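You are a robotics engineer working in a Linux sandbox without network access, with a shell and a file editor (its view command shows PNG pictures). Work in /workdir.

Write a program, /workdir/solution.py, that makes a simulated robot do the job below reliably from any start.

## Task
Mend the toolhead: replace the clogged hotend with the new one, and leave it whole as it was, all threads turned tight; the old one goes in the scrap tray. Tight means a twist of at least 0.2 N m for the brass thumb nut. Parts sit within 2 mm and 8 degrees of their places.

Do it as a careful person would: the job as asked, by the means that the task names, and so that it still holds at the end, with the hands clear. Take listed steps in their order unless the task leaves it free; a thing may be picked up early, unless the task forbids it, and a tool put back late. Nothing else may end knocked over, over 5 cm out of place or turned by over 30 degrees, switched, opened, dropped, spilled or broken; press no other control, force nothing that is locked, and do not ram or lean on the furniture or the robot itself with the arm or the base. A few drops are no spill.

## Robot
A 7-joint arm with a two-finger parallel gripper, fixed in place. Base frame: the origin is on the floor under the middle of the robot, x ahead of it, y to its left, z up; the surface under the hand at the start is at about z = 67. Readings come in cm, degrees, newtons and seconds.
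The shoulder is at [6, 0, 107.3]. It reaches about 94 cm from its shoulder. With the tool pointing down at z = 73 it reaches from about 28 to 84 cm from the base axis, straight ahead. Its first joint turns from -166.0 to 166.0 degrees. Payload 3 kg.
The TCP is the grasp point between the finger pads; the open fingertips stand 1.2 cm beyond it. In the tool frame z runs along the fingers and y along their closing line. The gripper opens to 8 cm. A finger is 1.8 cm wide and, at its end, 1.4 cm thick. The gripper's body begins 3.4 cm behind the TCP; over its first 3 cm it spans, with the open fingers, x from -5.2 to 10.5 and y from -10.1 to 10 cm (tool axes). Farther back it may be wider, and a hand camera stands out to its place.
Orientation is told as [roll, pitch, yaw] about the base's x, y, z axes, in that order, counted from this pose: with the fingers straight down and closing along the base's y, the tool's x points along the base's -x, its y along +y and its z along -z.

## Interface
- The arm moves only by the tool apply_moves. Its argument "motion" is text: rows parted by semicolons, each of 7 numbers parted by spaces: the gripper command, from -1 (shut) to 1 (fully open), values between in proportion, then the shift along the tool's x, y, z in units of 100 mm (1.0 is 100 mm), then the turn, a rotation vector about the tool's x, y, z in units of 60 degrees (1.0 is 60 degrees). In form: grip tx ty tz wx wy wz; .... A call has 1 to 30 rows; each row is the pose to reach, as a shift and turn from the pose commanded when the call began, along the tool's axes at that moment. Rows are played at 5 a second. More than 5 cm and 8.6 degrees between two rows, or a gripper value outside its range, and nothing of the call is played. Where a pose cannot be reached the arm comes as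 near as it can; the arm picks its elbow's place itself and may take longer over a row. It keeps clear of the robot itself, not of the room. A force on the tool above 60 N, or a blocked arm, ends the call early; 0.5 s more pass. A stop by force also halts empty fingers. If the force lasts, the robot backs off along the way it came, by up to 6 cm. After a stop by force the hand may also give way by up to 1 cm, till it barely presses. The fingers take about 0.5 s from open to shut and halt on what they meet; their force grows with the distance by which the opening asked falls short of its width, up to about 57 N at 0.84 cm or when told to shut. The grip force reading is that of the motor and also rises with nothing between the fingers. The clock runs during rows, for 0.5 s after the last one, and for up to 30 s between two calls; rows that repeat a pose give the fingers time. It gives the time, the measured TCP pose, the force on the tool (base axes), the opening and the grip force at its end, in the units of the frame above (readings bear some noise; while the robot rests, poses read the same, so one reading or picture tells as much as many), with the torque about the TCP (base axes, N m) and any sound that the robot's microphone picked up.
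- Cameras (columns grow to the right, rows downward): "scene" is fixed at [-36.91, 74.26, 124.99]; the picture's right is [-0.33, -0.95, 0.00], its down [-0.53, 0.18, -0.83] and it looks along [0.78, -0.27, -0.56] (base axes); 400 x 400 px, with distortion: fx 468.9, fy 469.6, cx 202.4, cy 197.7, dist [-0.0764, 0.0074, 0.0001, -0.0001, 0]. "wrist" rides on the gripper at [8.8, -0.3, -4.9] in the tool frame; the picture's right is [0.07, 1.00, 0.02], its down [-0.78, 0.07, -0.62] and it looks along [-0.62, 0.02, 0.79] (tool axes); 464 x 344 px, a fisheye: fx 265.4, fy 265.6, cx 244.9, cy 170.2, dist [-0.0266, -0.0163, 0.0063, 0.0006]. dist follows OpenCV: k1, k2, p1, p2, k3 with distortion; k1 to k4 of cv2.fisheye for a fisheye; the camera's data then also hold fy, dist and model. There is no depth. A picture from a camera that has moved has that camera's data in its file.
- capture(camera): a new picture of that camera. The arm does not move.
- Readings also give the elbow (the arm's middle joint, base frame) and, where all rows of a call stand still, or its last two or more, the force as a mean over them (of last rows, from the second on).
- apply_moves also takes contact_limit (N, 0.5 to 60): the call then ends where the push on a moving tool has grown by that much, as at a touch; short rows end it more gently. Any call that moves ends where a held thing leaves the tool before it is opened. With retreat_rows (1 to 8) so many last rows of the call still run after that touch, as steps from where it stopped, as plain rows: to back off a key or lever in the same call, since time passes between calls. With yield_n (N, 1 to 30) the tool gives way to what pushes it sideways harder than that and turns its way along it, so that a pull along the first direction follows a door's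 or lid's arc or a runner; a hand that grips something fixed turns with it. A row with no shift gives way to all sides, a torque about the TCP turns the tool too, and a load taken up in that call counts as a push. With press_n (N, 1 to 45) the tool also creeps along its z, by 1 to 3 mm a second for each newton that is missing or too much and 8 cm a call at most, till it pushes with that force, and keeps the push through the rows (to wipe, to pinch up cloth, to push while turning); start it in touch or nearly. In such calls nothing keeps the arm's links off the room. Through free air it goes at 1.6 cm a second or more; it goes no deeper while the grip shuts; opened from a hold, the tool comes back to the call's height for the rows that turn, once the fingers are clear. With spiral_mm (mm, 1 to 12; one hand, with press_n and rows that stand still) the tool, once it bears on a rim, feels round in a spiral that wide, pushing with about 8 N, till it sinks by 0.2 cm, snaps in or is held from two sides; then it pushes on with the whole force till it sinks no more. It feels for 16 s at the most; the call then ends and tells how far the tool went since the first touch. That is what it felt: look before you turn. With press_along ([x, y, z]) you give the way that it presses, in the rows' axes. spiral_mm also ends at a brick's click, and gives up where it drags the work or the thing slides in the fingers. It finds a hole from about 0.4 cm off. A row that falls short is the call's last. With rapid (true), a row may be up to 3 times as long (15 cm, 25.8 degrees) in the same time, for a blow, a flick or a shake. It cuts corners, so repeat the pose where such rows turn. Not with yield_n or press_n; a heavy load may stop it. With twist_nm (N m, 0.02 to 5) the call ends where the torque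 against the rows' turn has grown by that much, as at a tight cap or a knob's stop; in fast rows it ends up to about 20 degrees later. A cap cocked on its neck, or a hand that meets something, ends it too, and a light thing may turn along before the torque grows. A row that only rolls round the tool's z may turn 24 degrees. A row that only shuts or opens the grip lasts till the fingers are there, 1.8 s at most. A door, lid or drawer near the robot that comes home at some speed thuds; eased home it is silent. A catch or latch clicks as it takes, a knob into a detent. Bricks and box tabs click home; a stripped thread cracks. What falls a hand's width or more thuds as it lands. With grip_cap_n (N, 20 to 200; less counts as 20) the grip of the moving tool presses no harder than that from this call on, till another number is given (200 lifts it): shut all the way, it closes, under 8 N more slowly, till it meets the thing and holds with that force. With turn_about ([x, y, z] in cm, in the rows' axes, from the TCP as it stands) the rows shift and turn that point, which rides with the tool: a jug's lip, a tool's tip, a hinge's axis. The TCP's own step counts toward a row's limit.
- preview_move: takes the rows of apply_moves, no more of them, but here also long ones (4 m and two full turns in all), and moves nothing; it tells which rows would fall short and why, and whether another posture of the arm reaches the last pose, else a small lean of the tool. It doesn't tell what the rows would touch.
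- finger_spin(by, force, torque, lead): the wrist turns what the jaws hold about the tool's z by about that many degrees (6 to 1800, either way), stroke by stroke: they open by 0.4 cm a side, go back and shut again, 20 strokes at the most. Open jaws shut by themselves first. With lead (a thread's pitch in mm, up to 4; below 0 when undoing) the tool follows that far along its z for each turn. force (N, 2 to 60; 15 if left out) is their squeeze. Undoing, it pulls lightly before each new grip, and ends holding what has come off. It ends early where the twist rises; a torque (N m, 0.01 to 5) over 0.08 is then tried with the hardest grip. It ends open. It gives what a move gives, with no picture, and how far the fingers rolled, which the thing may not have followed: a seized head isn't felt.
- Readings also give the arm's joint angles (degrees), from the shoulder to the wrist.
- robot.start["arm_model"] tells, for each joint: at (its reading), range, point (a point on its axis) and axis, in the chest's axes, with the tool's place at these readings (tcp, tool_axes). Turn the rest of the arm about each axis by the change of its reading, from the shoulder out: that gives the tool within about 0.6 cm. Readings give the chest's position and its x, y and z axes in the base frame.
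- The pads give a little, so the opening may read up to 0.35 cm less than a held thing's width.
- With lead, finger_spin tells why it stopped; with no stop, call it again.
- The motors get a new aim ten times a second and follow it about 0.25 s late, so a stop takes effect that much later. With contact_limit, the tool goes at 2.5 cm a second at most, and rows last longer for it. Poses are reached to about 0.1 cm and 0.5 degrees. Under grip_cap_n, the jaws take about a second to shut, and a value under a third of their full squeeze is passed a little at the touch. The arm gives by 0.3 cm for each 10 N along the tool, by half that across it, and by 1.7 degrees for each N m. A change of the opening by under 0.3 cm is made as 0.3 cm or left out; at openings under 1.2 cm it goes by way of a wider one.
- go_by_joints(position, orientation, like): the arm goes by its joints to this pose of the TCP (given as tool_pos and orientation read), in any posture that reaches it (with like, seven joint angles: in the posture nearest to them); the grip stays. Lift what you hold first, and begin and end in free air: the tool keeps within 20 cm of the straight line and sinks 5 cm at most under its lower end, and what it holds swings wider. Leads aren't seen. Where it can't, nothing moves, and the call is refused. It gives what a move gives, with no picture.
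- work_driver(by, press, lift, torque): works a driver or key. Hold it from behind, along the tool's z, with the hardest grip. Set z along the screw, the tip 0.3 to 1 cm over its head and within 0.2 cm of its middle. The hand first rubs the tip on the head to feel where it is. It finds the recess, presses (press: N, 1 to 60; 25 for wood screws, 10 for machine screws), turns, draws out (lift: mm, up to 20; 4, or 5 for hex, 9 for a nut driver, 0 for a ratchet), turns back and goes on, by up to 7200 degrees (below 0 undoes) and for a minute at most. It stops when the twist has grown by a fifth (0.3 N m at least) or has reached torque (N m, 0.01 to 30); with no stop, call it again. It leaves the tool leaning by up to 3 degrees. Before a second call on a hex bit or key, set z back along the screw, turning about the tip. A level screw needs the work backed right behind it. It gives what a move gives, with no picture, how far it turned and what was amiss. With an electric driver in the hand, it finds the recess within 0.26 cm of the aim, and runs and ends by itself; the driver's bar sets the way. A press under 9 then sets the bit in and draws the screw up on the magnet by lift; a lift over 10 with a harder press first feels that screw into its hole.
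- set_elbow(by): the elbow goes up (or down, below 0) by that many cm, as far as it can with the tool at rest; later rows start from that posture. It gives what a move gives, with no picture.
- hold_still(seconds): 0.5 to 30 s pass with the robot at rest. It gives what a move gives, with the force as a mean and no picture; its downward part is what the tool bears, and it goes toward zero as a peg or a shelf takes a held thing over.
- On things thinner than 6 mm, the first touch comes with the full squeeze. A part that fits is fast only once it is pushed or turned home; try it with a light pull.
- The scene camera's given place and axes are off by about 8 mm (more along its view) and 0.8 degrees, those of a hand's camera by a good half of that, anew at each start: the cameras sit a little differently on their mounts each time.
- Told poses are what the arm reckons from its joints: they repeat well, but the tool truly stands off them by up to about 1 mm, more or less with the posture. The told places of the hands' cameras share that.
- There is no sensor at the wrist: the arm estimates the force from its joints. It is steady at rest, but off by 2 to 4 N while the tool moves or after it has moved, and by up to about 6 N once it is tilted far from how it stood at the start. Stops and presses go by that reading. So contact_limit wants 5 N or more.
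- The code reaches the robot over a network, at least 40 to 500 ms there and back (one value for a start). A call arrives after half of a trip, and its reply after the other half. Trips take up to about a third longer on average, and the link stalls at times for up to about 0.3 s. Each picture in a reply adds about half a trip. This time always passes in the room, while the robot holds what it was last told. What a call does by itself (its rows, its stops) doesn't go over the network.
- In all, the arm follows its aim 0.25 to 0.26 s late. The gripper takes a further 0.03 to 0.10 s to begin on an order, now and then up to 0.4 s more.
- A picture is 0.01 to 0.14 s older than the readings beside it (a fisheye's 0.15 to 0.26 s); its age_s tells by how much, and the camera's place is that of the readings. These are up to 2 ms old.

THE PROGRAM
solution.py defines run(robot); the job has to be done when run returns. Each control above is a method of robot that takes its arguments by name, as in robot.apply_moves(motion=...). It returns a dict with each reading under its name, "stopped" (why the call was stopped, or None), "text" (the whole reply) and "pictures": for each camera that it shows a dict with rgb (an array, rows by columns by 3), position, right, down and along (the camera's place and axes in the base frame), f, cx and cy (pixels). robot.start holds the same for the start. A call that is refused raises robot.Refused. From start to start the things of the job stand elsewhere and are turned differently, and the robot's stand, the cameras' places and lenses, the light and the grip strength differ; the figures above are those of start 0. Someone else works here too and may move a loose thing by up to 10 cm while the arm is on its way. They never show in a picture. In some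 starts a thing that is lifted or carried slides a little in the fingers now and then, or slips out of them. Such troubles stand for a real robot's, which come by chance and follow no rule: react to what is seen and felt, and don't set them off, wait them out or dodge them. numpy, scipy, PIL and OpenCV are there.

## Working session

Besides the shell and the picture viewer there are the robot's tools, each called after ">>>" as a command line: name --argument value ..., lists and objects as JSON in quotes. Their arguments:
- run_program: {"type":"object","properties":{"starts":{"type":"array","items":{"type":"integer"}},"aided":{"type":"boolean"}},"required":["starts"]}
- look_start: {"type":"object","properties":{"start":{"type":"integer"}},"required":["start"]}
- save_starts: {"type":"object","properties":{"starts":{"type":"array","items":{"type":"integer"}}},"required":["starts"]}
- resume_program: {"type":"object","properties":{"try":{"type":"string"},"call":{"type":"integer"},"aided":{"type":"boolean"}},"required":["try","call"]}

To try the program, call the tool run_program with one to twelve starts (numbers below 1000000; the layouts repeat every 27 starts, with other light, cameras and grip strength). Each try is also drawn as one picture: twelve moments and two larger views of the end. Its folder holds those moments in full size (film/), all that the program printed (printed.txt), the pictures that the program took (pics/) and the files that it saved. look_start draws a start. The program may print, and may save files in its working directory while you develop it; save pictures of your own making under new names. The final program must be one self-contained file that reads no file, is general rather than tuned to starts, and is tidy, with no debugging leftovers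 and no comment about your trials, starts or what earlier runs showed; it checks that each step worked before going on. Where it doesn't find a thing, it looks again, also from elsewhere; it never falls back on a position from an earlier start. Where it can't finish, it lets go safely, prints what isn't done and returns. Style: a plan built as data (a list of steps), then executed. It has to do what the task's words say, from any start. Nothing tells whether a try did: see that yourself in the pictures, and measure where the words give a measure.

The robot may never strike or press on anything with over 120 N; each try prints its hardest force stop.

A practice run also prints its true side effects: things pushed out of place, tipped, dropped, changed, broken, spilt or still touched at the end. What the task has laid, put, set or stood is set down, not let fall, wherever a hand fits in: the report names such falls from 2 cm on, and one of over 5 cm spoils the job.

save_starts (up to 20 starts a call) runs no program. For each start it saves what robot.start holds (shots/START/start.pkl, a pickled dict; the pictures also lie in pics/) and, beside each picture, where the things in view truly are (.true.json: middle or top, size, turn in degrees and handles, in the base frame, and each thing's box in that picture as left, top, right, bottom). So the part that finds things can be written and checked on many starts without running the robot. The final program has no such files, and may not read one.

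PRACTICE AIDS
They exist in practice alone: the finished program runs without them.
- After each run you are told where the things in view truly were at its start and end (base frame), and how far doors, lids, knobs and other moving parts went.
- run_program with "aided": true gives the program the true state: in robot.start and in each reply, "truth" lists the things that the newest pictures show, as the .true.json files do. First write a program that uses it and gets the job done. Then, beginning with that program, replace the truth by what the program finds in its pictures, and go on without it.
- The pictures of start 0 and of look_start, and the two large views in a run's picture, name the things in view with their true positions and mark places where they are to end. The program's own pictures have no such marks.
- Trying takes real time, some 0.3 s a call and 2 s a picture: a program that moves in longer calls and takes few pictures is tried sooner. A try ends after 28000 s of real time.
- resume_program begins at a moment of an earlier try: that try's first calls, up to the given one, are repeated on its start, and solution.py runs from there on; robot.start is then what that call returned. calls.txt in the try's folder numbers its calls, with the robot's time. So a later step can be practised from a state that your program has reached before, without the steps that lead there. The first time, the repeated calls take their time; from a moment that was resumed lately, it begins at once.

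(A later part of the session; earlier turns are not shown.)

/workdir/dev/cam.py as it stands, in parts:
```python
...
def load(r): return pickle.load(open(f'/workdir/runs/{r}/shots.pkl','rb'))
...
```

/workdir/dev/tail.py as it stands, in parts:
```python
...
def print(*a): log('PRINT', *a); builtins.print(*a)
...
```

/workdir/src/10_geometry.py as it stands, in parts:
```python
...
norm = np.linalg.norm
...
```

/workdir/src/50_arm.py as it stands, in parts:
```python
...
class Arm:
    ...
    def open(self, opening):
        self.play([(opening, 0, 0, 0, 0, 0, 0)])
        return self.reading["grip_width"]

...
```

View /workdir/start0/pics/000_scene.png

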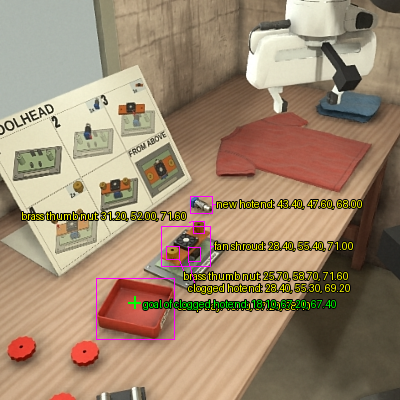

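```bash
cd /workdir && tail -60 runs/028_start0/solution.py; for s in 0 10 17 18 211 213; do echo "--- $s"; grep -vE "^ *[0-9.]+ +\. |shot|refine|head_in|calibrate|est " runs/028_start$s/log.txt | cut -c1-420; done
```

```text
    p.update(tag=str(DEV['t']), truth=DEV['all'], p=arm.pose[:3, 3], R=arm.pose[:3, :3], w=arm.reading['grip_width'], eye=arm.eye)
    if sc: p.update(head=sc.head, size=sc.size, tones=sc.palette.tones.copy(), poses={k: v.pose for k, v in sc.parts.items()}, held=j.held and j.held.name, grip=j.grip,
                    tray=sc.parts['scrap tray'].solids if 'scrap tray' in sc.parts else None)
    DEV['shots'].append(p); log('shot', len(DEV['shots']) - 1)
_N = {'shroud': ('fan shroud', .75), 'right nut': ('brass thumb nut', .915), 'left nut': ('brass thumb nut', .915), 'new hotend': ('new hotend', 0), 'clogged hotend': ('clogged hotend', 0), 'scrap tray': ('scrap tray', 1.3)}
def truth(part):
    name, z = _N[part.name]; sc = DEV['job'].scene; c = apply(part.pose, [0, 0, z * part.size]); H = inv(sc.head)
    ts = [t for t in DEV['all'] or [] if t['name'] == name and 'centre' in t]
    tilt = angle_between(part.pose[:3, 2], UP)
    if not ts: return log('  est', part.name, apply(H, c), 'yaw', heading((H @ part.pose)[:, 0]), 'tilt', tilt)
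    t = min(ts, key=lambda t: norm(c - t['centre']))
    log('  est', part.name, apply(H, c), 'true', apply(H, t['centre']), 'err', H[:3, :3] @ (c - t['centre']), 'dyaw', wrap(heading(part.pose[:, 0]) - t['yaw'] - 90), 'tilt', tilt, t['foot_top_z'])
def nutz(): return [(t['foot_top_z'][0], t['yaw']) for t in DEV['all'] or [] if t['name'] == 'brass thumb nut']
class Spy:
    def __init__(s, r): s.r = r; s.start = r.start; s.Refused = r.Refused; DEV['all'] = r.start.get('truth')
    def __getattr__(s, name):
        def call(**kw):
            try: l = getattr(s.r, name)(**kw)
            except s.Refused as e: log('REFUSED', name, e, kw); raise
            DEV['all'] = l.get('truth'); DEV['n'] += 1
            if 'tool_pos' in l:
                DEV['t'] = l['time_s']; j = DEV['job']
                t = [x for x in l['text'].split('\n') if not x.startswith(('chest', 'elbow', 'joint', 'time_s', 'tool_pos', 'orientation', 'wrist_force', 'torque', 'grip_width', 'grasp_force', 'mean'))]
                T = (inv(j.scene.head) if j.scene else np.eye(4)) @ tool_pose(l); y, tl = yaw_and_tilt(T)
                log('    .', DEV['n'], name[:5], T[:3, 3], f'{wrap(y):.1f}', tl[:2].round(1), 'F', l['wrist_force'], 'T', l['torque'][2], 'w', l['grip_width'], l['grasp_force'], np.round(l['joint angles']).astype(int), l['stopped'] or '', ' / '.join(t)[:200])
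            return l
        return call
_run = run
def run(robot):
    c0 = _time.process_time()
    try: _run(Spy(robot))
    except Exception: log(traceback.format_exc().replace('\n', ' | ')); raise
    finally:
        log('cpu', _time.process_time() - c0); pickle.dump(DEV['shots'], open('shots.pkl', 'wb')); sc = DEV['job'].scene
        if sc: np.savez_compressed('map.npz', bare=sc.bare, clutter=sc.clutter, heights=sc.heights())
def exp(self, nut):
    arm = self.arm
    def yaw():
        c = nut.pose[:3, 3]; ts = [t for t in DEV['all'] if t['name'] == 'brass thumb nut']
        return min(ts, key=lambda t: norm(c - t['centre']))['yaw']
    def sweep(tag, n, step):
        out = [(int(round(100 * t)), int(yaw())) for t in self.twists(n, step)]
        log('##', tag, arm.reading['grasp_force'], ' '.join(f'{a}/{b}' for a, b in out))
    self.at_nut(nut, 0); arm.open(0); arm.move(arm.aim @ turn(z=-60))
    self.at_nut(nut, WRIST_MIDDLE + 120)
    for _ in range(4):
        self.stroke(1, LIGHT, twist_nm=0.45); log('## light', yaw(), arm.reading['grasp_force'])
    if nut.name.startswith('right'):
        self.at_nut(nut, -40); sweep('idle', 8, 4); arm.open(0); sweep('shallow', 24, 3)
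        self.at_nut(nut, yaw=125, deeper=0.5); arm.open(0); sweep('deep', 24, 3)
        self.at_nut(nut, WRIST_MIDDLE + 120)
        for _ in range(2):
            self.stroke(1, 3, twist_nm=0.6); log('## hard', yaw(), arm.reading['stopped'])
    else:
        self.at_nut(nut, -40)
        arm.reading = arm.robot.finger_spin(by=200, force=20, torque=0.4, lead=0.9); arm.aim = arm.pose
        log('## spin', yaw(), [x for x in arm.reading['text'].split('\n') if ':' not in x[:16] or 'roll' in x])
    self.at_nut(nut, 0); arm.open(0); sweep('undo', 16, -2)
    self.back_off(self.width + 1)
PLAN = PLAN[:2] + [('x', exp, 'right nut'), ('x', exp, 'left nut')]
--- 0
   0.0 ===== find the toolhead
  10.1 size 0.90
  10.1 ===== measure the toolhead
  43.8 ===== x
  66.8 ## light 144.00 28.20
  72.6 ## light -59.00 25.30
  80.0 ## light -61.00 29.10
  87.2 ## light -61.00 27.40
 100.2 ## idle 0.10 19/-61 -1/-61 8/-61 3/-61 3/-61 -2/-61 -18/-61 -5/-61
 120.3 ## shallow 57.60 53/-63 39/-65 16/-67 40/-69 28/-70 24/-70 26/-71 39/-71 -9/-71 11/-71 -8/-71 14/-71 21/-71 18/-71 26/-71 26/-72 38/-72 13/-72 9/-72 29/-72 16/-72 10/-72 -2/-72 39/-72
 148.3 ## deep 57.20 12/-72 6/-72 0/-72 20/-73 32/-73 50/-73 58/-73 31/-74 28/-74 39/-74 15/-74 -10/-74 4/-74 25/-74 26/-74 13/-74 44/-75 21/-75 24/-75 -8/-75 6/-75 16/-75 13/-75 15/-75
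 160.2 ## hard -76.00 None
 167.6 ## hard -77.00 None
 186.8 ## undo 56.70 -23/-77 -30/-76 -43/-76 -37/-76 -32/-76 -36/-76 -10/-75 -11/-75 -13/-75 0/-75 -18/-75 -13/-75 -13/-75 -13/-75 -30/-74 -31/-74
 189.0 ===== x
 209.6 ## light -64.00 30.30
 216.4 ## light -65.00 28.00
 223.4 ## light -65.00 28.70
 230.4 ## light -65.00 28.10
 255.5 ## spin -66.00 ['fingers rolled: 200.0']
 273.0 ## undo 57.30 -22/-64 -13/-62 -19/-60 -45/-58 -13/-56 -10/-54 -1/-52 8/-50 0/-48 -6/-46 -17/-44 -16/-42 5/-40 -5/-38 -17/-36 -9/-34
 275.2 PRINT The toolhead is mended.
 275.2 cpu 5.82
--- 10
   0.0 ===== find the toolhead
  10.8 size 1.09
  10.8 ===== measure the toolhead
  43.1 ===== x
  65.4 ## light -106.00 32.90
  71.3 ## light 15.00 33.10
  77.0 ## light -156.00 33.40
  80.8 ## light -143.00 31.40
  94.6 ## idle 0.00 12/-143 10/-143 3/-143 1/-143 -3/-143 2/-143 6/-143 10/-143
 114.3 ## shallow 54.60 29/-145 41/-148 19/-151 43/-154 44/-156 55/-159 71/-161 51/-161 28/-162 26/-162 14/-162 30/-162 52/-162 50/-162 77/-164 68/-166 95/-167 54/-169 58/-169 64/-169 44/-170 57/-170 41/-170 20/-170
 142.2 ## deep 54.90 89/-170 78/-171 49/-171 49/-171 38/-171 41/-171 31/-172 50/-172 76/-172 91/-172 82/-173 79/-173 62/-173 47/-174 37/-174 47/-174 22/-174 28/-174 46/-174 77/-175 80/-175 71/-175 41/-176 67/-176
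 153.9 ## hard -177.00 None
 158.0 ## hard -177.00 stopped in row 14: the torque grew by the amount asked; the commanded pose is now the measured one
 178.2 ## undo 54.70 -53/-177 -60/-177 -49/-177 -30/-177 -39/-176 -27/-176 -50/-176 -54/-176 -67/-175 -84/-175 -93/-174 -86/-173 -79/-172 -76/-172 -60/-172 -75/-171
 180.3 ===== x
 200.5 ## light -158.00 34.20
 207.4 ## light -160.00 31.40
 214.4 ## light -162.00 31.80
 221.8 ## light -163.00 31.20
 247.6 ## spin -163.00 ['fingers rolled: 200.0']
 264.0 ## undo 55.10 -73/-163 -69/-162 -55/-162 -56/-162 -46/-161 -44/-161 -52/-161 -33/-161 -54/-161 -47/-160 -68/-160 -50/-158 -47/-157 -46/-155 -47/-153 -66/-152
 265.9 PRINT The toolhead is mended.
 265.9 cpu 6.72
--- 17
   0.0 ===== find the toolhead
   0.9 REFUSED go_by_joints it found no way there; nothing moved {'position': [-0.9586550480032674, 49.513403437078516, 107.5], 'orientation': [6.3611093629270335e-15, 10.000000000000002, 98.00000000000001], 'like': [98.0, 0, 0, 110, 0, 60, 0]}
  31.7 size 1.04
  31.7 ===== measure the toolhead
  76.0 ===== x
 101.7 ## light -120.00 25.90
 108.2 ## light 0.00 26.00
 116.0 ## light -52.00 24.90
 123.8 ## light -53.00 21.50
 140.8 ## idle 0.10 3/-53 4/-53 8/-53 8/-53 -6/-53 4/-53 18/-53 -1/-53
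 169.4 ## shallow 42.70 28/-53 37/-55 43/-57 39/-58 48/-59 41/-59 33/-59 22/-59 26/-60 6/-60 8/-60 29/-59 34/-60 41/-60 22/-60 31/-60 25/-60 26/-60 4/-60 15/-60 11/-60 12/-60 30/-61 41/-61
 207.2 ## deep 43.10 8/-61 27/-61 48/-61 44/-61 39/-61 43/-62 36/-62 36/-62 31/-62 27/-62 7/-62 15/-62 36/-62 51/-62 38/-62 40/-63 17/-63 31/-63 23/-63 7/-63 -2/-63 23/-63 32/-63 50/-63
 220.4 ## hard -63.00 None
 227.6 ## hard -64.00 None
 254.4 ## undo 43.20 -43/-64 -25/-63 -34/-63 -28/-63 -17/-63 -19/-63 -13/-62 -6/-62 5/-62 -2/-62 2/-62 18/-62 15/-62 -3/-62 -16/-62 -37/-62
 257.3 ===== x
 280.4 ## light -50.00 26.00
 286.9 ## light -50.00 25.70
 293.4 ## light -50.00 25.90
 298.2 ## light -50.00 24.40
 326.0 ## spin -50.00 ['fingers rolled: 200.0']
 350.4 ## undo 43.20 -12/-50 -16/-49 -15/-47 4/-45 6/-44 -4/-41 18/-39 7/-37 1/-35 -5/-33 -4/-31 1/-29 1/-27 7/-25 3/-23 4/-21
 353.2 PRINT The toolhead is mended.
 353.2 cpu 6.44
--- 18
   0.0 ===== find the toolhead
  12.2 size 1.04
  12.2 ===== measure the toolhead
  52.0 ===== x
  76.1 ## light 106.00 19.10
  82.4 ## light -53.00 18.10
  87.2 ## light -53.00 19.00
  90.0 ## light -53.00 0.00
 115.8 ## idle 0.10 3/-53 11/-53 11/-53 20/-53 21/-53 8/-53 2/-53 0/-53
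 139.0 ## shallow 32.30 20/-55 42/-57 25/-57 21/-57 18/-57 30/-58 14/-58 2/-58 -11/-58 10/-58 34/-58 47/-58 33/-58 21/-59 25/-59 17/-59 23/-59 11/-59 19/-59 12/-59 33/-59 46/-59 46/-59 56/-59
 171.1 ## deep 31.20 15/-60 31/-60 32/-60 37/-60 38/-60 18/-60 25/-60 28/-60 30/-61 16/-61 7/-61 27/-61 34/-61 28/-61 38/-61 52/-61 43/-61 42/-61 29/-62 35/-62 16/-62 36/-62 47/-62 63/-62
 183.8 ## hard -64.00 None
 190.6 ## hard -65.00 None
 211.9 ## undo 31.80 -1/-65 -17/-65 -21/-65 -1/-64 9/-64 0/-64 11/-64 15/-64 15/-64 19/-63 2/-63 2/-63 27/-63 17/-63 31/-63 14/-63
 214.4 ===== x
 235.8 ## light 167.00 18.80
 241.7 ## light -53.00 21.20
 248.6 ## light -57.00 19.80
 255.8 ## light -57.00 19.40
 288.8 ## spin -58.00 ['fingers rolled: 160.0']
 309.9 ## undo 31.80 -21/-58 -20/-57 -9/-55 -16/-53 18/-51 -2/-49 -9/-47 -2/-45 14/-43 3/-40 4/-38 -10/-36 5/-34 2/-32 1/-30 -8/-28
 312.1 PRINT The toolhead is mended.
 312.1 cpu 6.17
--- 211
   0.0 ===== find the toolhead
   0.8 REFUSED go_by_joints it found no way there; nothing moved {'position': [-0.9586550480032674, 49.513403437078516, 109.93], 'orientation': [6.3611093629270335e-15, 10.000000000000002, 98.00000000000001], 'like': [98.0, 0, 0, 110, 0, 60, 0]}
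  12.9 REFUSED go_by_joints it found no way there; nothing moved {'position': [23.10100716628344, 46.984631039295415, 111.3], 'orientation': [0.0, 10.000000000000002, 70.0], 'like': [70.0, 0, 0, 110, 0, 60, 0]}
  12.9 PRINT find the toolhead: it found no way there; nothing moved
  12.9 ===== find the toolhead
  25.6 size 1.10
  25.6 ===== measure the toolhead
  61.8 ===== x
  85.5 ## light 85.00 56.00
  91.0 ## light -63.00 47.90
  95.4 ## light -63.00 51.00
  97.4 ## light -63.00 0.00
 123.2 ## idle 0.00 17/-63 9/-63 -6/-63 -1/-63 11/-63 0/-63 4/-63 -8/-63
 144.5 ## shallow 63.90 19/-63 9/-63 13/-63 37/-63 61/-63 68/-65 83/-67 54/-68 47/-68 29/-68 31/-68 26/-68 -3/-68 13/-68 36/-68 56/-68 83/-69 75/-69 52/-69 54/-69 59/-69 46/-69 20/-69 6/-69
 173.9 ## deep 63.80 45/-70 29/-70 -3/-70 10/-70 33/-70 48/-70 42/-70 32/-70 50/-71 32/-71 19/-71 10/-71 11/-71 27/-71 44/-71 56/-71 57/-71 59/-72 62/-72 53/-72 35/-72 12/-72 30/-72 15/-72
 185.6 ## hard -73.00 None
 192.7 ## hard -73.00 None
 212.7 ## undo 64.10 -39/-73 -23/-73 -14/-73 -9/-73 -3/-73 1/-73 -3/-73 -15/-73 -31/-73 -38/-72 -57/-72 -75/-72 -69/-70 -70/-68 -74/-66 -65/-64
 214.8 ===== x
 234.8 ## light -81.00 51.50
 238.9 ## light -63.00 53.20
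 242.0 ## light -63.00 0.10
 243.0 ## light -63.00 0.00
 280.4 ## spin -66.00 ['fingers rolled: 200.0']
 298.8 ## undo 64.10 1/-64 18/-62 -4/-60 10/-58 9/-56 0/-54 -1/-52 0/-50 7/-48 -3/-46 -6/-44 -1/-42 -3/-40 -3/-38 4/-36 7/-34
 301.1 PRINT The toolhead is mended.
 301.1 cpu 6.33
--- 213
   0.0 ===== find the toolhead
   0.9 REFUSED go_by_joints it found no way there; nothing moved {'position': [-0.9586550480032674, 49.513403437078516, 111.96], 'orientation': [6.3611093629270335e-15, 10.000000000000002, 98.00000000000001], 'like': [98.0, 0, 0, 110, 0, 60, 0]}
  14.3 REFUSED go_by_joints it found no way there; nothing moved {'position': [23.10100716628344, 46.984631039295415, 111.3], 'orientation': [0.0, 10.000000000000002, 70.0], 'like': [70.0, 0, 0, 110, 0, 60, 0]}
  14.3 PRINT find the toolhead: it found no way there; nothing moved
  14.3 ===== find the toolhead
  30.9 size 1.06
  30.9 ===== measure the toolhead
  74.6 ===== x
 100.7 ## light -72.00 36.40
 105.7 ## light -72.00 35.60
 109.0 ## light -72.00 0.10
 110.4 ## light -72.00 0.10
 138.4 ## idle 0.10 3/-72 3/-72 12/-72 3/-72 8/-72 14/-72 6/-72 -2/-72
 166.7 ## shallow 58.90 59/-72 67/-73 48/-73 24/-73 26/-73 43/-74 64/-74 71/-75 99/-77 79/-79 80/-79 43/-80 49/-80 15/-80 39/-81 48/-81 34/-81 42/-81 46/-81 74/-82 86/-82 85/-83 72/-83 77/-84
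 204.5 ## deep 58.60 107/-84 108/-85 85/-85 73/-85 89/-86 60/-86 61/-86 37/-86 29/-86 59/-86 67/-87 87/-87 79/-88 66/-88 61/-89 64/-89 45/-89 61/-89 56/-89 34/-89 46/-90 73/-90 90/-90 77/-91
 217.9 ## hard -92.00 None
 222.6 ## hard -92.00 stopped in row 15: the torque grew by the amount asked; the commanded pose is now the measured one
 250.4 ## undo 58.60 -65/-92 -48/-91 -77/-91 -100/-90 -87/-89 -45/-89 -87/-88 -72/-88 -70/-87 -72/-86 -56/-86 -36/-86 -31/-85 -51/-85 -52/-84 -44/-84
 253.2 ===== x
 277.9 ## light -69.00 35.30
 282.9 ## light -70.00 35.30
 285.5 ## light -70.00 0.00
 287.0 ## light -70.00 0.10
 326.0 ## spin -70.00 ['fingers rolled: 200.0']
 349.8 ## undo 59.20 -65/-70 -43/-68 -36/-66 -45/-64 -46/-63 -44/-61 -52/-59 -38/-58 -34/-56 -39/-54 1/-52 0/-50 -40/-49 -25/-46 -31/-45 -21/-43
 352.6 PRINT The toolhead is mended.
 352.6 cpu 6.07
```

```bash
cd /workdir && for s in 0 17; do echo "--- $s"; awk '/fit the new hotend/,/start the right nut/' runs/027_start$s/log.txt | grep -vE "refine|shot" | cut -c1-170 | tail -n +14 | head -90; done
```

```text
--- 0
 333.6     . 198 apply [  6.69 -15.54   3.15] 171.5 [0.2 3.2] F [-0.3, 1.1, -0.7] T -0.13 w 1.80 47.60 [  21   54   29  107  -53   30 -124]  
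 334.7     . 199 hold_ [  6.7  -15.54   3.13] 171.5 [0.2 3.2] F [-0.3, 1.0, -0.8] T -0.09 w 1.80 47.30 [  21   54   29  107  -53   30 -124]  
 334.7 in_hand new hotend [ 0.06  0.04 -0.02 -0.2   0.27  0.12] 0.66 2.21 2.40
 334.7 in_hand new hotend [ 0.08 -0.   -0.02  0.08 -2.96  0.09] 0.41 2.21 2.40
 334.7   est new hotend [  6.72 -15.53   2.54] true [  6.65 -15.5    2.52] err [ 0.07 -0.04  0.02] dyaw -0.32 tilt 3.27 [68.6, 70.5]
 340.5     . 201 apply [ 0.05 -0.04  5.28] 0.3 [-0.1 -0.2] F [0.8, 0.4, -1.6] T -0.02 w 1.80 47.50 [ 63  43   4 112  -7  24  33]  
 341.3     . 202 apply [ 0.06 -0.05  4.82] -0.1 [ 0.1 -0.5] F [-0.5, -0.4, -2.4] T -0.17 w 1.80 46.80 [ 64  44   4 112  -7  23  34]  
 342.4     . 203 hold_ [ 0.06 -0.05  4.82] -0.0 [ 0.1 -0.4] F [-0.2, -0.8, -1.7] T -0.21 w 1.80 47.20 [ 64  44   4 112  -7  24  34]  
 342.4 in_hand new hotend [ 0.06 -0.    0.03  0.06  0.59  0.01] 0.68 2.09 2.35
 342.4 in_hand new hotend [ 0.11 -0.02 -0.03  0.27 -3.26 -0.56] 0.47 2.09 2.35
 342.4   est new hotend [ 0.01 -0.06  4.19] true [ 0.01 -0.05  4.12] err [-0.   -0.01  0.08] dyaw 0.17 tilt 0.25 [70.1, 72.4]
 342.4 head_in [-0.02  0.01 -0.04  0.01  0.02 -0.02] 0.64
 343.7     . 205 apply [ 0.06 -0.06  4.54] -0.0 [ 0.3 -0.8] F [-0.4, -0.4, -1.2] T 0.10 w 1.80 47.30 [ 64  44   4 112  -7  23  34]  
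 344.5     . 206 apply [ 0.04 -0.01  4.3 ] -0.0 [ 0.3 -0.8] F [-0.7, -0.9, -0.8] T -0.12 w 1.80 47.30 [ 64  45   4 112  -7  22  34]  
 346.7     . 207 apply [0.05 0.02 3.68] -0.0 [ 0.4 -0.8] F [0.8, 0.5, 0.2] T -0.04 w 1.80 47.20 [ 64  46   4 112  -7  22  34] stopped in row 8: the force on the tool chan
 348.1     . 208 apply [0.07 0.01 3.53] -0.0 [ 0.3 -0.8] F [0.2, 0.0, 0.1] T -0.07 w 1.80 47.30 [ 64  46   4 112  -7  22  34] stopped in row 4: the force on the tool chan
 349.6     . 209 apply [0.06 0.02 3.43] -0.0 [-0.3 -0.7] F [-0.9, 0.1, -1.7] T 0.03 w 1.80 47.00 [ 64  46   3 111  -8  22  34] stopped in row 5: the force on the tool cha
 349.6 insert new hotend (0, 0) [ 0.04 -0.    0.68]
 349.6   est new hotend [0.01 0.   2.8 ] true [ 0.01 -0.05  2.92] err [ 0.    0.05 -0.11] dyaw 0.16 tilt 0.34 [68.6, 71.4]
 350.8     . 210 apply [ 0.01 -0.01  4.88] -0.0 [-0.3 -0.7] F [0.5, 1.6, -3.2] T 0.02 w 1.80 47.40 [ 64  44   3 112  -7  24  34]  
 351.6     . 211 apply [ 0.04 -0.02  4.9 ] -0.0 [ 0.1 -0.5] F [1.2, 0.6, -2.1] T -0.01 w 1.80 46.60 [ 64  44   4 112  -7  24  34]  
 352.7     . 212 hold_ [ 0.04 -0.02  4.9 ] -0.0 [ 0.1 -0.5] F [1.3, 0.6, -2.2] T 0.00 w 1.80 47.50 [ 64  44   4 112  -7  24  34]  
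 352.7 in_hand new hotend [ 0.08  0.    0.13 -0.19  1.59  0.24] 0.36 2.12 2.30
 352.7 in_hand new hotend [ 0.12 -0.    0.05 -0.1   0.43  0.13] 0.47 2.12 2.30
 352.7   est new hotend [ 0.11 -0.02  3.97] true [ 0.01 -0.05  4.32] err [ 0.1   0.02 -0.35] dyaw 0.04 tilt 0.60 [70.0, 72.8]
 352.7 head_in [-0.02  0.01 -0.05  0.01  0.01 -0.01] 0.64
 354.1     . 214 apply [-0.18  0.04  4.95] -0.0 [-0.  -1.2] F [1.7, 0.5, -2.2] T -0.11 w 1.80 47.20 [ 64  44   3 113  -7  22  34]  
 354.9     . 215 apply [-0.08 -0.06  4.7 ] -0.0 [-0.  -1.2] F [1.1, 0.7, -1.9] T -0.08 w 1.80 47.40 [ 64  44   3 113  -8  22  34]  
 357.7     . 216 apply [0.03 0.01 3.42] -0.0 [-0.  -1.2] F [0.6, -0.3, 0.3] T -0.14 w 1.80 47.60 [ 64  46   3 112  -8  22  34] stopped in row 11: the force on the tool ch
 359.5     . 217 apply [-0.08  0.03  3.11] -0.0 [-0.  -1.1] F [1.1, 0.0, -0.2] T -0.03 w 1.80 47.50 [ 64  46   3 112  -8  21  34] stopped in row 5: the force on the tool 
 360.9     . 218 apply [-0.07  0.03  3.06] -0.0 [-0.1 -1.2] F [0.1, -0.6, -1.2] T -0.13 w 1.80 47.30 [ 64  46   3 112  -8  21  35] stopped in row 3: the force on the tool
 360.9 insert new hotend (0, 0) [0.03 0.01 0.01]
 360.9   est new hotend [0.02 0.02 2.13] true [-0.13 -0.06  2.52] err [ 0.15  0.08 -0.39] dyaw 0.04 tilt 0.13 [68.2, 71.0]
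 361.9     . 219 apply [-0.14  0.02  3.05] -0.0 [-0.  -1.2] F [-0.2, -1.1, -0.4] T 0.01 w 2.81 0.10 [ 64  46   3 112  -8  21  35]  
 362.9     . 220 apply [-0.25  0.06  6.07] -0.0 [-0.1 -1.2] F [1.2, 0.2, -0.6] T 0.00 w 2.81 0.10 [ 64  42   4 114  -7  23  34]  
 364.1     . 221 apply [1.89 0.03 9.  ] 0.1 [0.2 0. ] F [-0.8, 0.6, -2.7] T -0.06 w 7.99 0.00 [ 62  40   5 111  -6  29  32]  
 365.2     . 222 hold_ [1.91 0.02 9.02] 0.1 [ 0.2 -0.1] F [-0.6, 0.7, -2.6] T -0.08 w 7.99 0.00 [ 62  40   5 111  -6  29  32]  
 365.2 head_in [-0.01  0.   -0.04  0.01  0.02  0.02] 0.85
 365.2 sits new hotend True [ 0.01 -0.02  0.06] 0.82
 365.2   est new hotend [ 0.   -0.01  2.19] true [-0.13 -0.06  2.12] err [0.13 0.05 0.07] dyaw -0.41 tilt 0.83 [68.3, 70.2]
 365.2 ===== put the shroud back
 367.1     . 224 apply [-9.58 -0.02 11.78] 0.1 [0.1 0. ] F [0.8, -0.2, -1.7] T -0.12 w 7.99 0.10 [ 66  26   6 133  -7  22  39]  
 368.2     . 225 hold_ [-9.54 -0.01 11.76] 0.1 [0.  0.2] F [0.9, -0.2, -1.6] T -0.02 w 7.99 0.10 [ 66  26   6 133  -7  22  38]  
 368.2   est shroud [-10.99   0.     0.71] true [-11.08  -0.05   0.62] err [0.09 0.05 0.09] dyaw 0.41 tilt 0.17 [67.0, 68.4]
 368.2 grip shroud -23.31 -0.51 [array([[-1.  ,  0.  ,  0.  ,  0.  ],       [ 0.  ,  1.  ,  0.  ,  0.  ],       [ 0.  ,  0.  , -1.  ,  1.83],       [ 0.  ,  0.  ,  0.  , 
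 370.1     . 227 apply [-11.02   0.01   5.43] 0.7 [0.2 0. ] F [2.0, 0.4, 0.2] T 0.04 w 4.58 0.10 [ 69  35   4 132  -9  13  41]  
 371.2     . 228 hold_ [-11.03  -0.02   5.44] 0.6 [ 0.2 -0. ] F [1.5, 0.5, 0.3] T 0.01 w 4.58 0.00 [ 68  35   4 132  -9  13  41]  
 371.2   est shroud [-10.99   0.01   0.69] true [-11.08  -0.05   0.62] err [0.09 0.06 0.07] dyaw 0.34 tilt 0.09 [67.0, 68.4]
 371.2 grip shroud -23.31 -0.50 [array([[-1.  ,  0.  ,  0.  ,  0.  ],       [ 0.  ,  1.  ,  0.  ,  0.  ],       [ 0.  ,  0.  , -1.  ,  1.83],       [ 0.  ,  0.  ,  0.  , 
 372.5     . 230 apply [-11.08  -0.06   4.42] 0.6 [ 0.2 -0. ] F [0.4, 0.2, -2.5] T -0.02 w 4.58 0.10 [ 69  36   4 132  -9  12  41]  
 373.3     . 231 apply [-11.09  -0.05   3.92] 0.6 [ 0.2 -0. ] F [0.0, 0.6, -2.2] T 0.06 w 4.58 0.00 [ 69  37   3 131  -9  12  41]  
 375.1     . 232 apply [-11.05  -0.01   1.88] 0.6 [ 0.2 -0. ] F [0.8, 0.1, -1.0] T -0.03 w 4.58 0.00 [ 70  40   3 129  -9  10  41]  
 376.1     . 233 apply [-11.04  -0.     1.89] 0.6 [ 0.2 -0. ] F [0.8, 0.3, -1.2] T -0.05 w 3.38 50.50 [ 70  40   3 129  -9  10  41]  
 377.5     . 234 apply [-11.11   0.     3.46] 0.6 [ 0.2 -0. ] F [-0.3, -0.2, -0.3] T 0.04 w 3.38 50.10 [ 69  38   3 131  -9  12  41]  
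 378.6     . 235 hold_ [-11.09   0.01   3.46] 0.6 [ 0.2 -0. ] F [-0.3, -0.4, -0.6] T 0.06 w 3.38 50.40 [ 69  38   3 131  -9  12  41]  
 378.6 in_hand shroud [ 0.04 -0.01  0.02 -0.16 -0.51 -0.21] 0.70 1.92 2.03
 378.6 in_hand shroud [ 0.07  0.01 -0.03 -0.49 -3.15 -0.34] 0.30 1.92 2.03
 378.6   est shroud [-11.07   0.02   2.24] true [-11.08  -0.05   2.22] err [0.01 0.07 0.02] dyaw -0.45 tilt 0.58 [68.6, 70.0]
 381.1     . 237 apply [-0.12  0.03  6.92] 0.1 [-0.1  0.5] F [-1.1, 0.4, -1.3] T 0.01 w 3.38 51.00 [ 62  41   5 113  -8  27  34]  
 381.9     . 238 apply [-0.09  0.01  6.97] 0.1 [-0.1  0.5] F [-0.8, 0.2, -1.1] T 0.15 w 3.38 50.20 [ 62  41   5 113  -8  27  34]  
 382.9     . 239 hold_ [-0.08  0.02  6.97] 0.1 [-0.1  0.5] F [-0.8, 0.2, -0.9] T 0.15 w 3.38 50.60 [ 62  41   5 113  -8  27  34]  
 382.9 in_hand shroud [ 0.   -0.01  0.01 -0.02  0.21 -0.1 ] 0.82 2.30 2.36
 382.9 in_hand shroud [ 0.24 -0.01 -0.24 -0.02  0.18 -0.1 ] 0.83 2.30 2.36
 382.9   est shroud [-0.08  0.    5.75] true [-0.13 -0.06  5.72] err [0.05 0.06 0.03] dyaw 0.15 tilt 0.20 [72.0, 73.5]
 382.9 head_in [-0.    0.01 -0.06 -0.   -0.01  0.01] 0.63
 384.6     . 241 apply [-0.07  0.02  6.68] 0.1 [-0.1  0.5] F [-0.4, 0.5, -1.2] T -0.12 w 3.38 50.70 [ 62  42   5 113  -8  26  34]  
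 385.4     . 242 apply [-0.08  0.04  6.42] 0.1 [-0.1  0.5] F [-0.5, 0.5, -1.2] T 0.10 w 3.38 50.50 [ 62  42   5 113  -8  26  34]  
 388.0     . 243 apply [0.04 0.06 5.21] 0.1 [-0.1  0.5] F [1.5, -0.1, -1.0] T 0.07 w 3.38 50.20 [ 62  44   5 112  -8  25  34] stopped in row 10: the force on the tool cha
 389.3     . 244 apply [0.05 0.04 5.2 ] 0.1 [-0.1  0.5] F [1.6, -0.4, -1.6] T 0.04 w 3.38 50.80 [ 62  44   5 112  -8  25  34] stopped in row 3: the force on the tool chan
 389.3 insert shroud (0, 0) [0.06 0.02 0.07]
 389.3   est shroud [0.05 0.03 3.98] true [ 0.01 -0.05  3.92] err [0.04 0.08 0.06] dyaw 0.15 tilt 0.20 [70.3, 71.7]
 390.3     . 245 apply [0.04 0.05 5.2 ] 0.1 [-0.1  0.5] F [1.6, -0.5, -1.1] T 0.04 w 4.37 0.10 [ 62  44   5 112  -8  25  34]  
 391.3     . 246 apply [0.   0.04 8.17] 0.1 [-0.1  0.5] F [1.7, 1.3, -0.3] T -0.23 w 4.37 0.00 [ 62  40   6 114  -8  28  34]  
 392.6     . 247 apply [ 2.02 -0.05  9.07] 0.1 [0.2 0.1] F [0.7, -0.8, -0.4] T -0.06 w 7.97 0.10 [ 61  40   6 110  -7  30  32]  
 393.6     . 248 hold_ [ 1.99 -0.03  9.06] 0.1 [0.2 0. ] F [0.9, -0.9, -0.7] T -0.11 w 7.97 0.10 [ 61  40   6 110  -7  30  32]  
 393.6 head_in [ 0.    0.01 -0.05 -0.02 -0.    0.03] 0.81
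 393.6 sits shroud True [0.06 0.05 0.03] 0.25
 393.6   est shroud [0.06 0.05 3.95] true [0.07 0.03 3.92] err [-0.01  0.02  0.03] dyaw 0.22 tilt 0.24 [70.3, 71.7]
 393.6 ===== start the right nut
--- 17
 405.5     . 199 apply [11.04 -0.53  3.32] -1.4 [-0.2  2. ] F [0.5, 0.0, -0.8] T -0.19 w 2.13 39.30 [78 44 -5 91  6 46 27]  
 406.9     . 200 hold_ [11.02 -0.53  3.29] -1.4 [-0.2  2. ] F [0.7, -0.1, -0.7] T -0.21 w 2.13 39.90 [78 44 -5 91  6 46 27]  
 406.9 in_hand new hotend [ 0.01 -0.02 -0.01  0.22  0.92 -0.06] 0.56 2.26 2.42
 406.9 in_hand new hotend [ 0.04 -0.01 -0.07  0.08 -0.47  0.32] 0.54 2.26 2.42
 406.9   est new hotend [10.96 -0.51  2.67] true [10.92 -0.53  2.78] err [ 0.04  0.02 -0.11] dyaw 0.00 tilt 3.14 [79.8, 82.1]
 410.3     . 202 apply [-0.06 -0.12  5.75] -0.1 [ 0.4 -1.1] F [1.5, -0.9, -0.7] T 0.02 w 2.13 39.20 [ 84  28  -5 118   4  33  33]  
 411.4     . 203 apply [-0.01 -0.1   5.42] -0.1 [ 0.4 -1.1] F [0.6, -1.0, 0.8] T 0.03 w 2.13 40.40 [ 86  28  -7 118   5  33  31]  
 412.8     . 204 hold_ [-0.01 -0.1   5.43] -0.1 [ 0.4 -1.1] F [0.7, -1.0, 0.9] T 0.04 w 2.13 39.70 [ 86  28  -7 118   5  33  31]  
 412.8 in_hand new hotend [-0.02 -0.   -0.06  0.    0.19  0.35] 0.65 2.52 2.55
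 412.8 in_hand new hotend [ 0.01  0.04 -0.07 -0.38 -4.04  0.87] 0.43 2.52 2.55
 412.8   est new hotend [-0.03 -0.08  4.87] true [ 0.02 -0.09  4.88] err [-0.05  0.01 -0.01] dyaw -0.03 tilt 0.23 [81.8, 84.4]
 412.8 head_in [-0.02  0.02  0.01 -0.02  0.01  0.02] 0.72
 415.2     . 206 apply [-0.03 -0.04  5.16] 0.3 [ 0.3 -1.5] F [0.9, 0.1, -0.5] T 0.15 w 2.13 39.60 [ 86  28  -7 118   5  32  32]  
 416.3     . 207 apply [ 0.05 -0.01  4.89] 0.3 [ 0.3 -1.5] F [1.1, 0.1, -1.2] T 0.17 w 2.13 39.50 [ 86  29  -7 118   5  32  32]  
 418.8     . 208 apply [0.05 0.   4.15] 0.3 [ 0.3 -1.5] F [0.7, -0.8, 0.3] T 0.13 w 2.13 39.40 [ 86  30  -6 118   5  32  31] stopped in row 8: the force on the tool chang
 420.7     . 209 apply [ 0.04 -0.01  4.1 ] 0.2 [ 0.4 -1.8] F [0.7, -1.6, 0.0] T 0.12 w 2.13 39.30 [ 86  30  -6 118   5  31  32] stopped in row 5: the force on the tool ch
 420.7 insert new hotend (0, 0) [ 0.04 -0.01  1.02]
 420.7   est new hotend [0.03 0.01 3.54] true [0.02 0.05 3.58] err [ 0.01 -0.04 -0.04] dyaw 0.27 tilt 0.51 [80.4, 83.2]
 422.1     . 210 apply [ 0.02 -0.02  5.37] 0.2 [ 0.2 -1.4] F [0.2, -1.2, -0.8] T 0.03 w 2.13 40.30 [ 86  28  -7 118   4  33  32]  
 423.2     . 211 apply [ 0.05 -0.01  5.35] 0.3 [-0.1 -1. ] F [0.0, -1.5, -0.6] T 0.06 w 2.13 39.60 [ 86  29  -7 117   5  34  32]  
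 424.6     . 212 hold_ [ 0.03 -0.01  5.36] 0.3 [-0. -1.] F [0.1, -1.5, -0.6] T 0.05 w 2.13 39.70 [ 86  28  -7 117   5  34  32]  
 424.6 in_hand new hotend [ 0.04 -0.02  0.01  0.14 -0.93 -0.05] 0.62 2.24 2.47
 424.6 in_hand new hotend [ 0.11  0.02 -0.04 -0.14 -4.47  0.31] 0.46 2.24 2.47
 424.6   est new hotend [-0.02 -0.01  4.79] true [-0.05 -0.02  4.78] err [0.03 0.01 0.02] dyaw 0.41 tilt 0.76 [81.7, 84.4]
 424.6 head_in [-0.02  0.01 -0.02 -0.02  0.01  0.02] 0.72
 426.9     . 214 apply [-0.04  0.08  5.09] 0.3 [0.3 0.1] F [-0.3, -0.2, -0.8] T 0.07 w 2.13 39.70 [ 85  29  -6 117   6  34  31]  
 427.9     . 215 apply [ 0.05 -0.03  4.84] 0.3 [0.3 0.1] F [-0.2, -1.5, -1.2] T 0.07 w 2.13 40.00 [ 85  29  -6 117   6  34  31]  
 430.2     . 216 apply [0.05 0.01 4.11] 0.3 [0.3 0.1] F [0.9, -1.6, 0.6] T 0.08 w 2.13 39.90 [ 85  30  -6 116   6  34  31] stopped in row 7: the force on the tool changed
 431.9     . 217 apply [0.04 0.   4.11] 0.3 [0.3 0.1] F [0.8, -0.9, 1.2] T 0.08 w 2.13 39.90 [ 85  30  -6 116   6  34  31] stopped in row 4: the force on the tool changed
 431.9 insert new hotend (0, 0) [-0.   -0.01  1.05]
 431.9   est new hotend [-0.02  0.    3.54] true [0.02 0.05 3.58] err [-0.04 -0.05 -0.03] dyaw 0.42 tilt 0.49 [80.5, 83.1]
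 433.5     . 218 apply [0.07 0.02 5.3 ] 0.3 [0.3 0.1] F [-0.3, -1.9, -1.3] T 0.05 w 2.13 39.80 [ 85  29  -6 117   5  35  31]  
 434.7     . 219 apply [ 0.15 -0.05  5.3 ] 0.3 [ 0.5 -0.4] F [0.7, 0.1, -0.6] T 0.07 w 2.13 39.60 [ 85  29  -6 117   5  34  31]  
 436.2     . 220 hold_ [ 0.13 -0.05  5.28] 0.3 [ 0.5 -0.4] F [0.5, 0.2, -0.6] T 0.08 w 2.13 39.50 [ 85  29  -6 117   5  34  31]  
 436.2 in_hand new hotend [-0.01 -0.02 -0.02  0.1  -0.23 -0.  ] 0.65 2.40 2.53
 436.2 in_hand new hotend [ 0.04  0.02 -0.06 -0.31 -4.07  0.44] 0.46 2.40 2.53
 436.2   est new hotend [ 0.08 -0.06  4.74] true [ 0.09 -0.02  4.78] err [-0.01 -0.04 -0.04] dyaw 0.42 tilt 0.26 [81.6, 84.3]
 436.2 head_in [-0.02 -0.01 -0.03 -0.02  0.    0.02] 0.72
 438.6     . 222 apply [ 0.15 -0.03  5.03] 0.3 [ 0.5 -0.4] F [0.7, -0.8, -0.4] T 0.10 w 2.13 39.60 [ 85  29  -6 117   5  34  31]  
 439.8     . 223 apply [ 0.13 -0.01  4.79] 0.3 [ 0.5 -0.4] F [-0.2, -0.9, 1.2] T 0.10 w 2.13 39.50 [ 85  29  -6 117   5  34  31]  
 442.4     . 224 apply [ 0.09 -0.    4.07] 0.2 [ 0.6 -0.6] F [-0.4, -1.4, 0.4] T 0.01 w 2.13 39.60 [ 85  30  -5 117   5  32  31] stopped in row 9: the force on the tool c
 444.1     . 225 apply [0.08 0.   4.06] 0.2 [ 0.3 -0.1] F [0.4, -1.1, 0.0] T 0.05 w 2.13 39.90 [ 84  30  -5 116   5  33  31] stopped in row 4: the force on the tool chang
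 444.1 insert new hotend (0.06, 0) [-0.02  0.    1.03]
 444.1   est new hotend [ 0.03 -0.01  3.52] true [ 0.09 -0.02  3.58] err [-0.06  0.01 -0.06] dyaw 0.32 tilt 0.23 [80.4, 83.2]
 445.6     . 226 apply [0.2  0.07 5.28] 0.2 [ 0.3 -0.1] F [-0.2, 0.6, 0.4] T -0.01 w 2.13 39.80 [ 84  29  -5 116   5  34  31]  
 446.7     . 227 apply [0.06 0.11 5.28] 0.2 [ 0.4 -0.2] F [0.2, -0.6, 0.7] T 0.01 w 2.13 39.50 [ 85  29  -5 117   5  34  31]  
 448.1     . 228 hold_ [0.07 0.1  5.27] 0.2 [ 0.4 -0.2] F [0.1, -0.7, 0.6] T -0.03 w 2.13 39.50 [ 85  29  -5 117   5  34  31]  
 448.1 in_hand new hotend [ 0.   -0.01 -0.02 -0.05 -0.82 -0.1 ] 0.64 2.39 2.53
 448.1 in_hand new hotend [ 0.08  0.03 -0.06 -0.36 -4.45  0.17] 0.45 2.39 2.53
 448.1   est new hotend [0.02 0.07 4.75] true [0.02 0.05 4.78] err [-0.    0.02 -0.03] dyaw 0.41 tilt 0.88 [81.6, 84.4]
 448.1 head_in [-0.02 -0.02  0.01 -0.02  0.01  0.02] 0.72
 450.3     . 230 apply [0.07 0.09 5.06] 0.2 [0.8 0.7] F [0.8, -0.5, 0.4] T 0.09 w 2.13 38.90 [ 84  29  -5 116   6  35  30]  
 451.4     . 231 apply [-0.07  0.01  4.77] 0.2 [0.8 0.6] F [1.8, 0.7, 0.9] T 0.09 w 2.13 39.70 [ 84  29  -5 117   6  34  30]  
 455.6     . 232 apply [0.03 0.04 3.17] 0.2 [0.8 0.6] F [0.2, -1.8, 5.2] T 0.12 w 2.11 39.30 [ 83  31  -4 116   6  33  30] stopped in row 15: the force on the tool change
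 457.4     . 233 apply [-0.   -0.01  3.15] 0.2 [0.4 0.4] F [0.8, 0.2, 0.4] T 0.13 w 2.11 39.20 [ 84  31  -5 116   5  33  31] stopped in row 4: the force on the tool chang
 457.4 insert new hotend (-0.06, 0) [ 0.02 -0.02  0.12]
 457.4   est new hotend [-0.06 -0.04  2.63] true [-0.05 -0.02  2.68] err [-0.01 -0.02 -0.04] dyaw 0.41 tilt 0.28 [79.6, 82.1]
 458.8     . 234 apply [-0.    0.    3.16] 0.2 [0.4 0.4] F [0.8, 0.1, 0.6] T 0.12 w 3.12 0.10 [ 84  31  -5 116   6  33  31]  
 460.3     . 235 apply [-0.03 -0.04  6.19] 0.2 [0.4 0.4] F [1.5, -0.7, 1.2] T -0.07 w 3.12 0.10 [ 84  28  -5 117   5  36  31]  
 461.7     . 236 apply [2.   0.02 9.02] 0.3 [-0.1  0.2] F [0.2, -0.8, 1.2] T -0.06 w 8.00 0.00 [ 83  27  -5 113   4  41  31]  
 463.1     . 237 hold_ [ 2.01 -0.    9.  ] 0.2 [-0.1  0.2] F [0.1, -0.5, 1.1] T -0.08 w 8.00 0.00 [ 83  27  -5 113   4  41  31]  
 463.1 head_in [ 0.    0.    0.   -0.    0.03  0.05] 0.86
 463.1 sits new hotend True [-0.13  0.01 -0.11] 5.48
 463.1   est new hotend [-0.13  0.02  2.4 ] true [-0.05 -0.02  2.58] err [-0.07  0.04 -0.18] dyaw 0.46 tilt 5.50 [79.6, 81.9]
 463.1 ===== put the shroud back
 465.8     . 239 apply [-9.55  0.03 12.63] 0.2 [0. 0.] F [1.7, -0.2, -0.3] T -0.09 w 8.00 0.00 [ 88  10  -3 133   1  38  40]  
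 467.2     . 240 hold_ [-9.51  0.03 12.64] 0.2 [-0.1  0.2] F [1.5, -0.1, -0.1] T -0.06 w 8.00 0.10 [ 88  10  -3 132   1  38  40]  
 467.2   est shroud [-11.02   0.04   0.85] true [-11.01   0.06   0.78] err [-0.01 -0.03  0.07] dyaw 0.35 tilt 0.22 [78.2, 79.8]
 467.2 grip shroud -23.16 -0.63 [array([[-1.  ,  0.  ,  0.  ,  0.  ],       [ 0.  ,  1.  ,  0.  ,  0.  ],       [ 0.  ,  0.  , -1.  ,  1.92],       [ 0.  ,  0.  ,  0.  , 
 470.0     . 242 apply [-11.01  -0.01   5.53] 0.3 [-0.1  0.2] F [-0.4, -0.4, -0.4] T 0.00 w 5.09 0.10 [ 88  18  -2 135   1  27  41]  
 471.4     . 243 hold_ [-11.01  -0.02   5.55] 0.2 [-0.1  0.2] F [-0.5, -0.5, -0.2] T 0.02 w 5.09 0.10 [ 88  18  -2 135   1  27  41]  
 471.4   est shroud [-11.05   0.05   0.82] true [-11.01   0.06   0.78] err [-0.04 -0.02  0.04] dyaw 0.37 tilt 0.02 [78.2, 79.8]
 471.4 grip shroud -23.16 -0.61 [array([[-1.  ,  0.  ,  0.  ,  0.  ],       [ 0.  ,  1.  ,  0.  ,  0.  ],       [ 0.  ,  0.  , -1.  ,  1.92],       [ 0.  ,  0.  ,  0.  , 
 473.5     . 245 apply [-11.08   0.1    4.54] 0.2 [-0.1  0.2] F [0.3, -0.2, 0.2] T 0.12 w 5.09 0.00 [ 88  19  -2 135   1  26  41]  
 474.7     . 246 apply [-11.05   0.07   4.  ] 0.2 [-0.1  0.2] F [0.9, -0.1, -0.7] T 0.07 w 5.09 0.00 [ 88  20  -2 135   1  26  41]  
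 476.6     . 247 apply [-10.98   0.03   2.04] 0.2 [-0.1  0.2] F [0.2, -1.7, -0.1] T 0.26 w 5.09 0.00 [ 90  23  -3 134   3  23  40]  
 477.9     . 248 apply [-11.     0.03   2.05] 0.2 [-0.1  0.2] F [0.3, -1.7, -0.2] T 0.22 w 3.95 41.10 [ 90  23  -3 134   3  23  40]  
 479.7     . 249 apply [-11.05   0.02   3.63] 0.2 [-0.1  0.2] F [-0.5, -1.6, -0.8] T -0.10 w 3.95 40.50 [ 90  21  -3 135   3  25  40]  
 481.1     . 250 hold_ [-11.08   0.05   3.62] 0.2 [-0.1  0.2] F [0.0, -1.6, -0.4] T -0.07 w 3.95 40.50 [ 90  21  -3 135   3  25  40]  
 481.1 in_hand shroud [-0.04 -0.02 -0.01  0.05  0.06  0.09] 0.70 1.83 2.05
 481.1 in_hand shroud [ 0.04 -0.   -0.02  0.28 -3.19  0.29] 0.32 1.83 2.05
 481.1   est shroud [-11.09   0.04   2.4 ] true [-11.01   0.06   2.38] err [-0.08 -0.02  0.02] dyaw 0.28 tilt 0.09 [79.8, 81.4]
 484.6     . 252 apply [-0.    0.    7.72] 0.2 [-0.1  0.2] F [1.1, -1.8, -0.7] T 0.22 w 3.95 40.20 [ 83  26  -4 117   3  38  33]  
 485.8     . 253 apply [-0.    0.    7.71] 0.2 [-0.1  0.2] F [1.1, -1.8, -0.6] T 0.24 w 3.95 40.90 [ 83  26  -4 117   3  38  33]  
 487.1     . 254 hold_ [-0.    0.    7.72] 0.2 [-0.1  0.2] F [1.2, -1.8, -0.6] T 0.24 w 3.95 40.70 [ 83  26  -4 117   3  38  33]  
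 487.1 in_hand shroud [ 0.02 -0.01  0.01 -0.03 -0.2  -0.13] 0.75 1.87 2.09
 487.1 in_hand shroud [ 0.49 -0.02 -0.45 -0.15 -0.28 -0.24] 0.76 1.87 2.09
 487.1   est shroud [-0.03 -0.02  6.48] true [0.02 0.05 6.48] err [-0.05 -0.08  0.01] dyaw 0.41 tilt 0.13 [83.9, 85.5]
 487.1 head_in [-0.04 -0.01 -0.   -0.02 -0.    0.02] 0.85
 489.4     . 256 apply [-0.02 -0.01  7.48] 0.2 [-0.4  0.7] F [0.7, -0.3, -0.9] T 0.14 w 3.95 40.70 [ 83  26  -4 116   3  38  33]  
```

```bash
cd /workdir && python - <<'E'
import json,glob,numpy as np
rows=[]
for f in sorted(glob.glob('shots/*/pics/*scene.true.json')+glob.glob('shots/*/*scene.true.json')):
    T=json.load(open(f)); T=T if isinstance(T,list) else T.get('things',T)
    d={}
    for t in T: d.setdefault(t['name'],[]).append(t)
    if 'fan shroud' in d and 'clogged hotend' in d and len(d.get('brass thumb nut',[]))==2:
        s=d['fan shroud'][0]; h=d['clogged hotend'][0]; n=np.array([x['centre'] for x in d['brass thumb nut']])
        a=np.radians(s['yaw']+90); R=np.array([[np.cos(a),np.sin(a),0],[-np.sin(a),np.cos(a),0],[0,0,1]])
        size=np.linalg.norm((n[0]-n[1])[:2])/9.7
        rows.append([*(R@(np.array(h['centre'])-s['centre']))/size,*(R@(n.mean(0)-s['centre']))/size,np.diff(h['foot_top_z'])[0]/size])
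rows=np.array(rows); print(len(rows)); print(rows.mean(0).round(3)); print(rows.std(0).round(3)); print(h,s)
E
grep -E "est clogged" runs/027_start17/log.txt | cut -c1-200; cat runs/027_start0/printed.txt
```

```text
73
[-0.047 -0.005 -1.967  0.005 -0.009  0.677  2.164]
[0.046 0.047 0.036 0.032 0.038 0.073 0.038]
{'name': 'clogged hotend', 'centre': [10.8, 62.0, 78.9], 'size': [2.4, 7.0, 2.4], 'yaw': -41.0, 'tilt': 0, 'foot_top_z': [77.8, 80.1], 'box': [149, 235, 177, 266]} {'name': 'fan shroud', 'centre': [10.8, 62.0, 81.1], 'size': [13.0, 4.6, 1.7], 'yaw': -41.0, 'tilt': 0, 'foot_top_z': [80.2, 81.9], 'box': [128, 219, 200, 274]}
 353.9   est clogged hotend [ 0.06 -0.02  2.39] true [-0.05 -0.02  2.58] err [ 0.11 -0.   -0.19] dyaw -0.39 tilt 5.70 [79.6, 81.9]
 358.4   est clogged hotend [-0.01  0.    2.44] true [-0.05 -0.02  2.58] err [ 0.04  0.02 -0.13] dyaw -0.36 tilt 7.02 [79.6, 81.9]
 374.1   est clogged hotend [-1.89 18.85  6.07] true [-1.9  18.84  6.18] err [ 0.    0.01 -0.11] dyaw -0.06 tilt 4.39 [83.2, 85.5]
 387.5   est clogged hotend [-1.87 18.71  1.62] true [-1.9  18.7   1.58] err [0.03 0.01 0.05] dyaw 0.60 tilt 1.62 [78.7, 80.9]
right nut tightened to about 0.40 N m
left nut tightened to about 0.33 N m
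The toolhead is mended.
```

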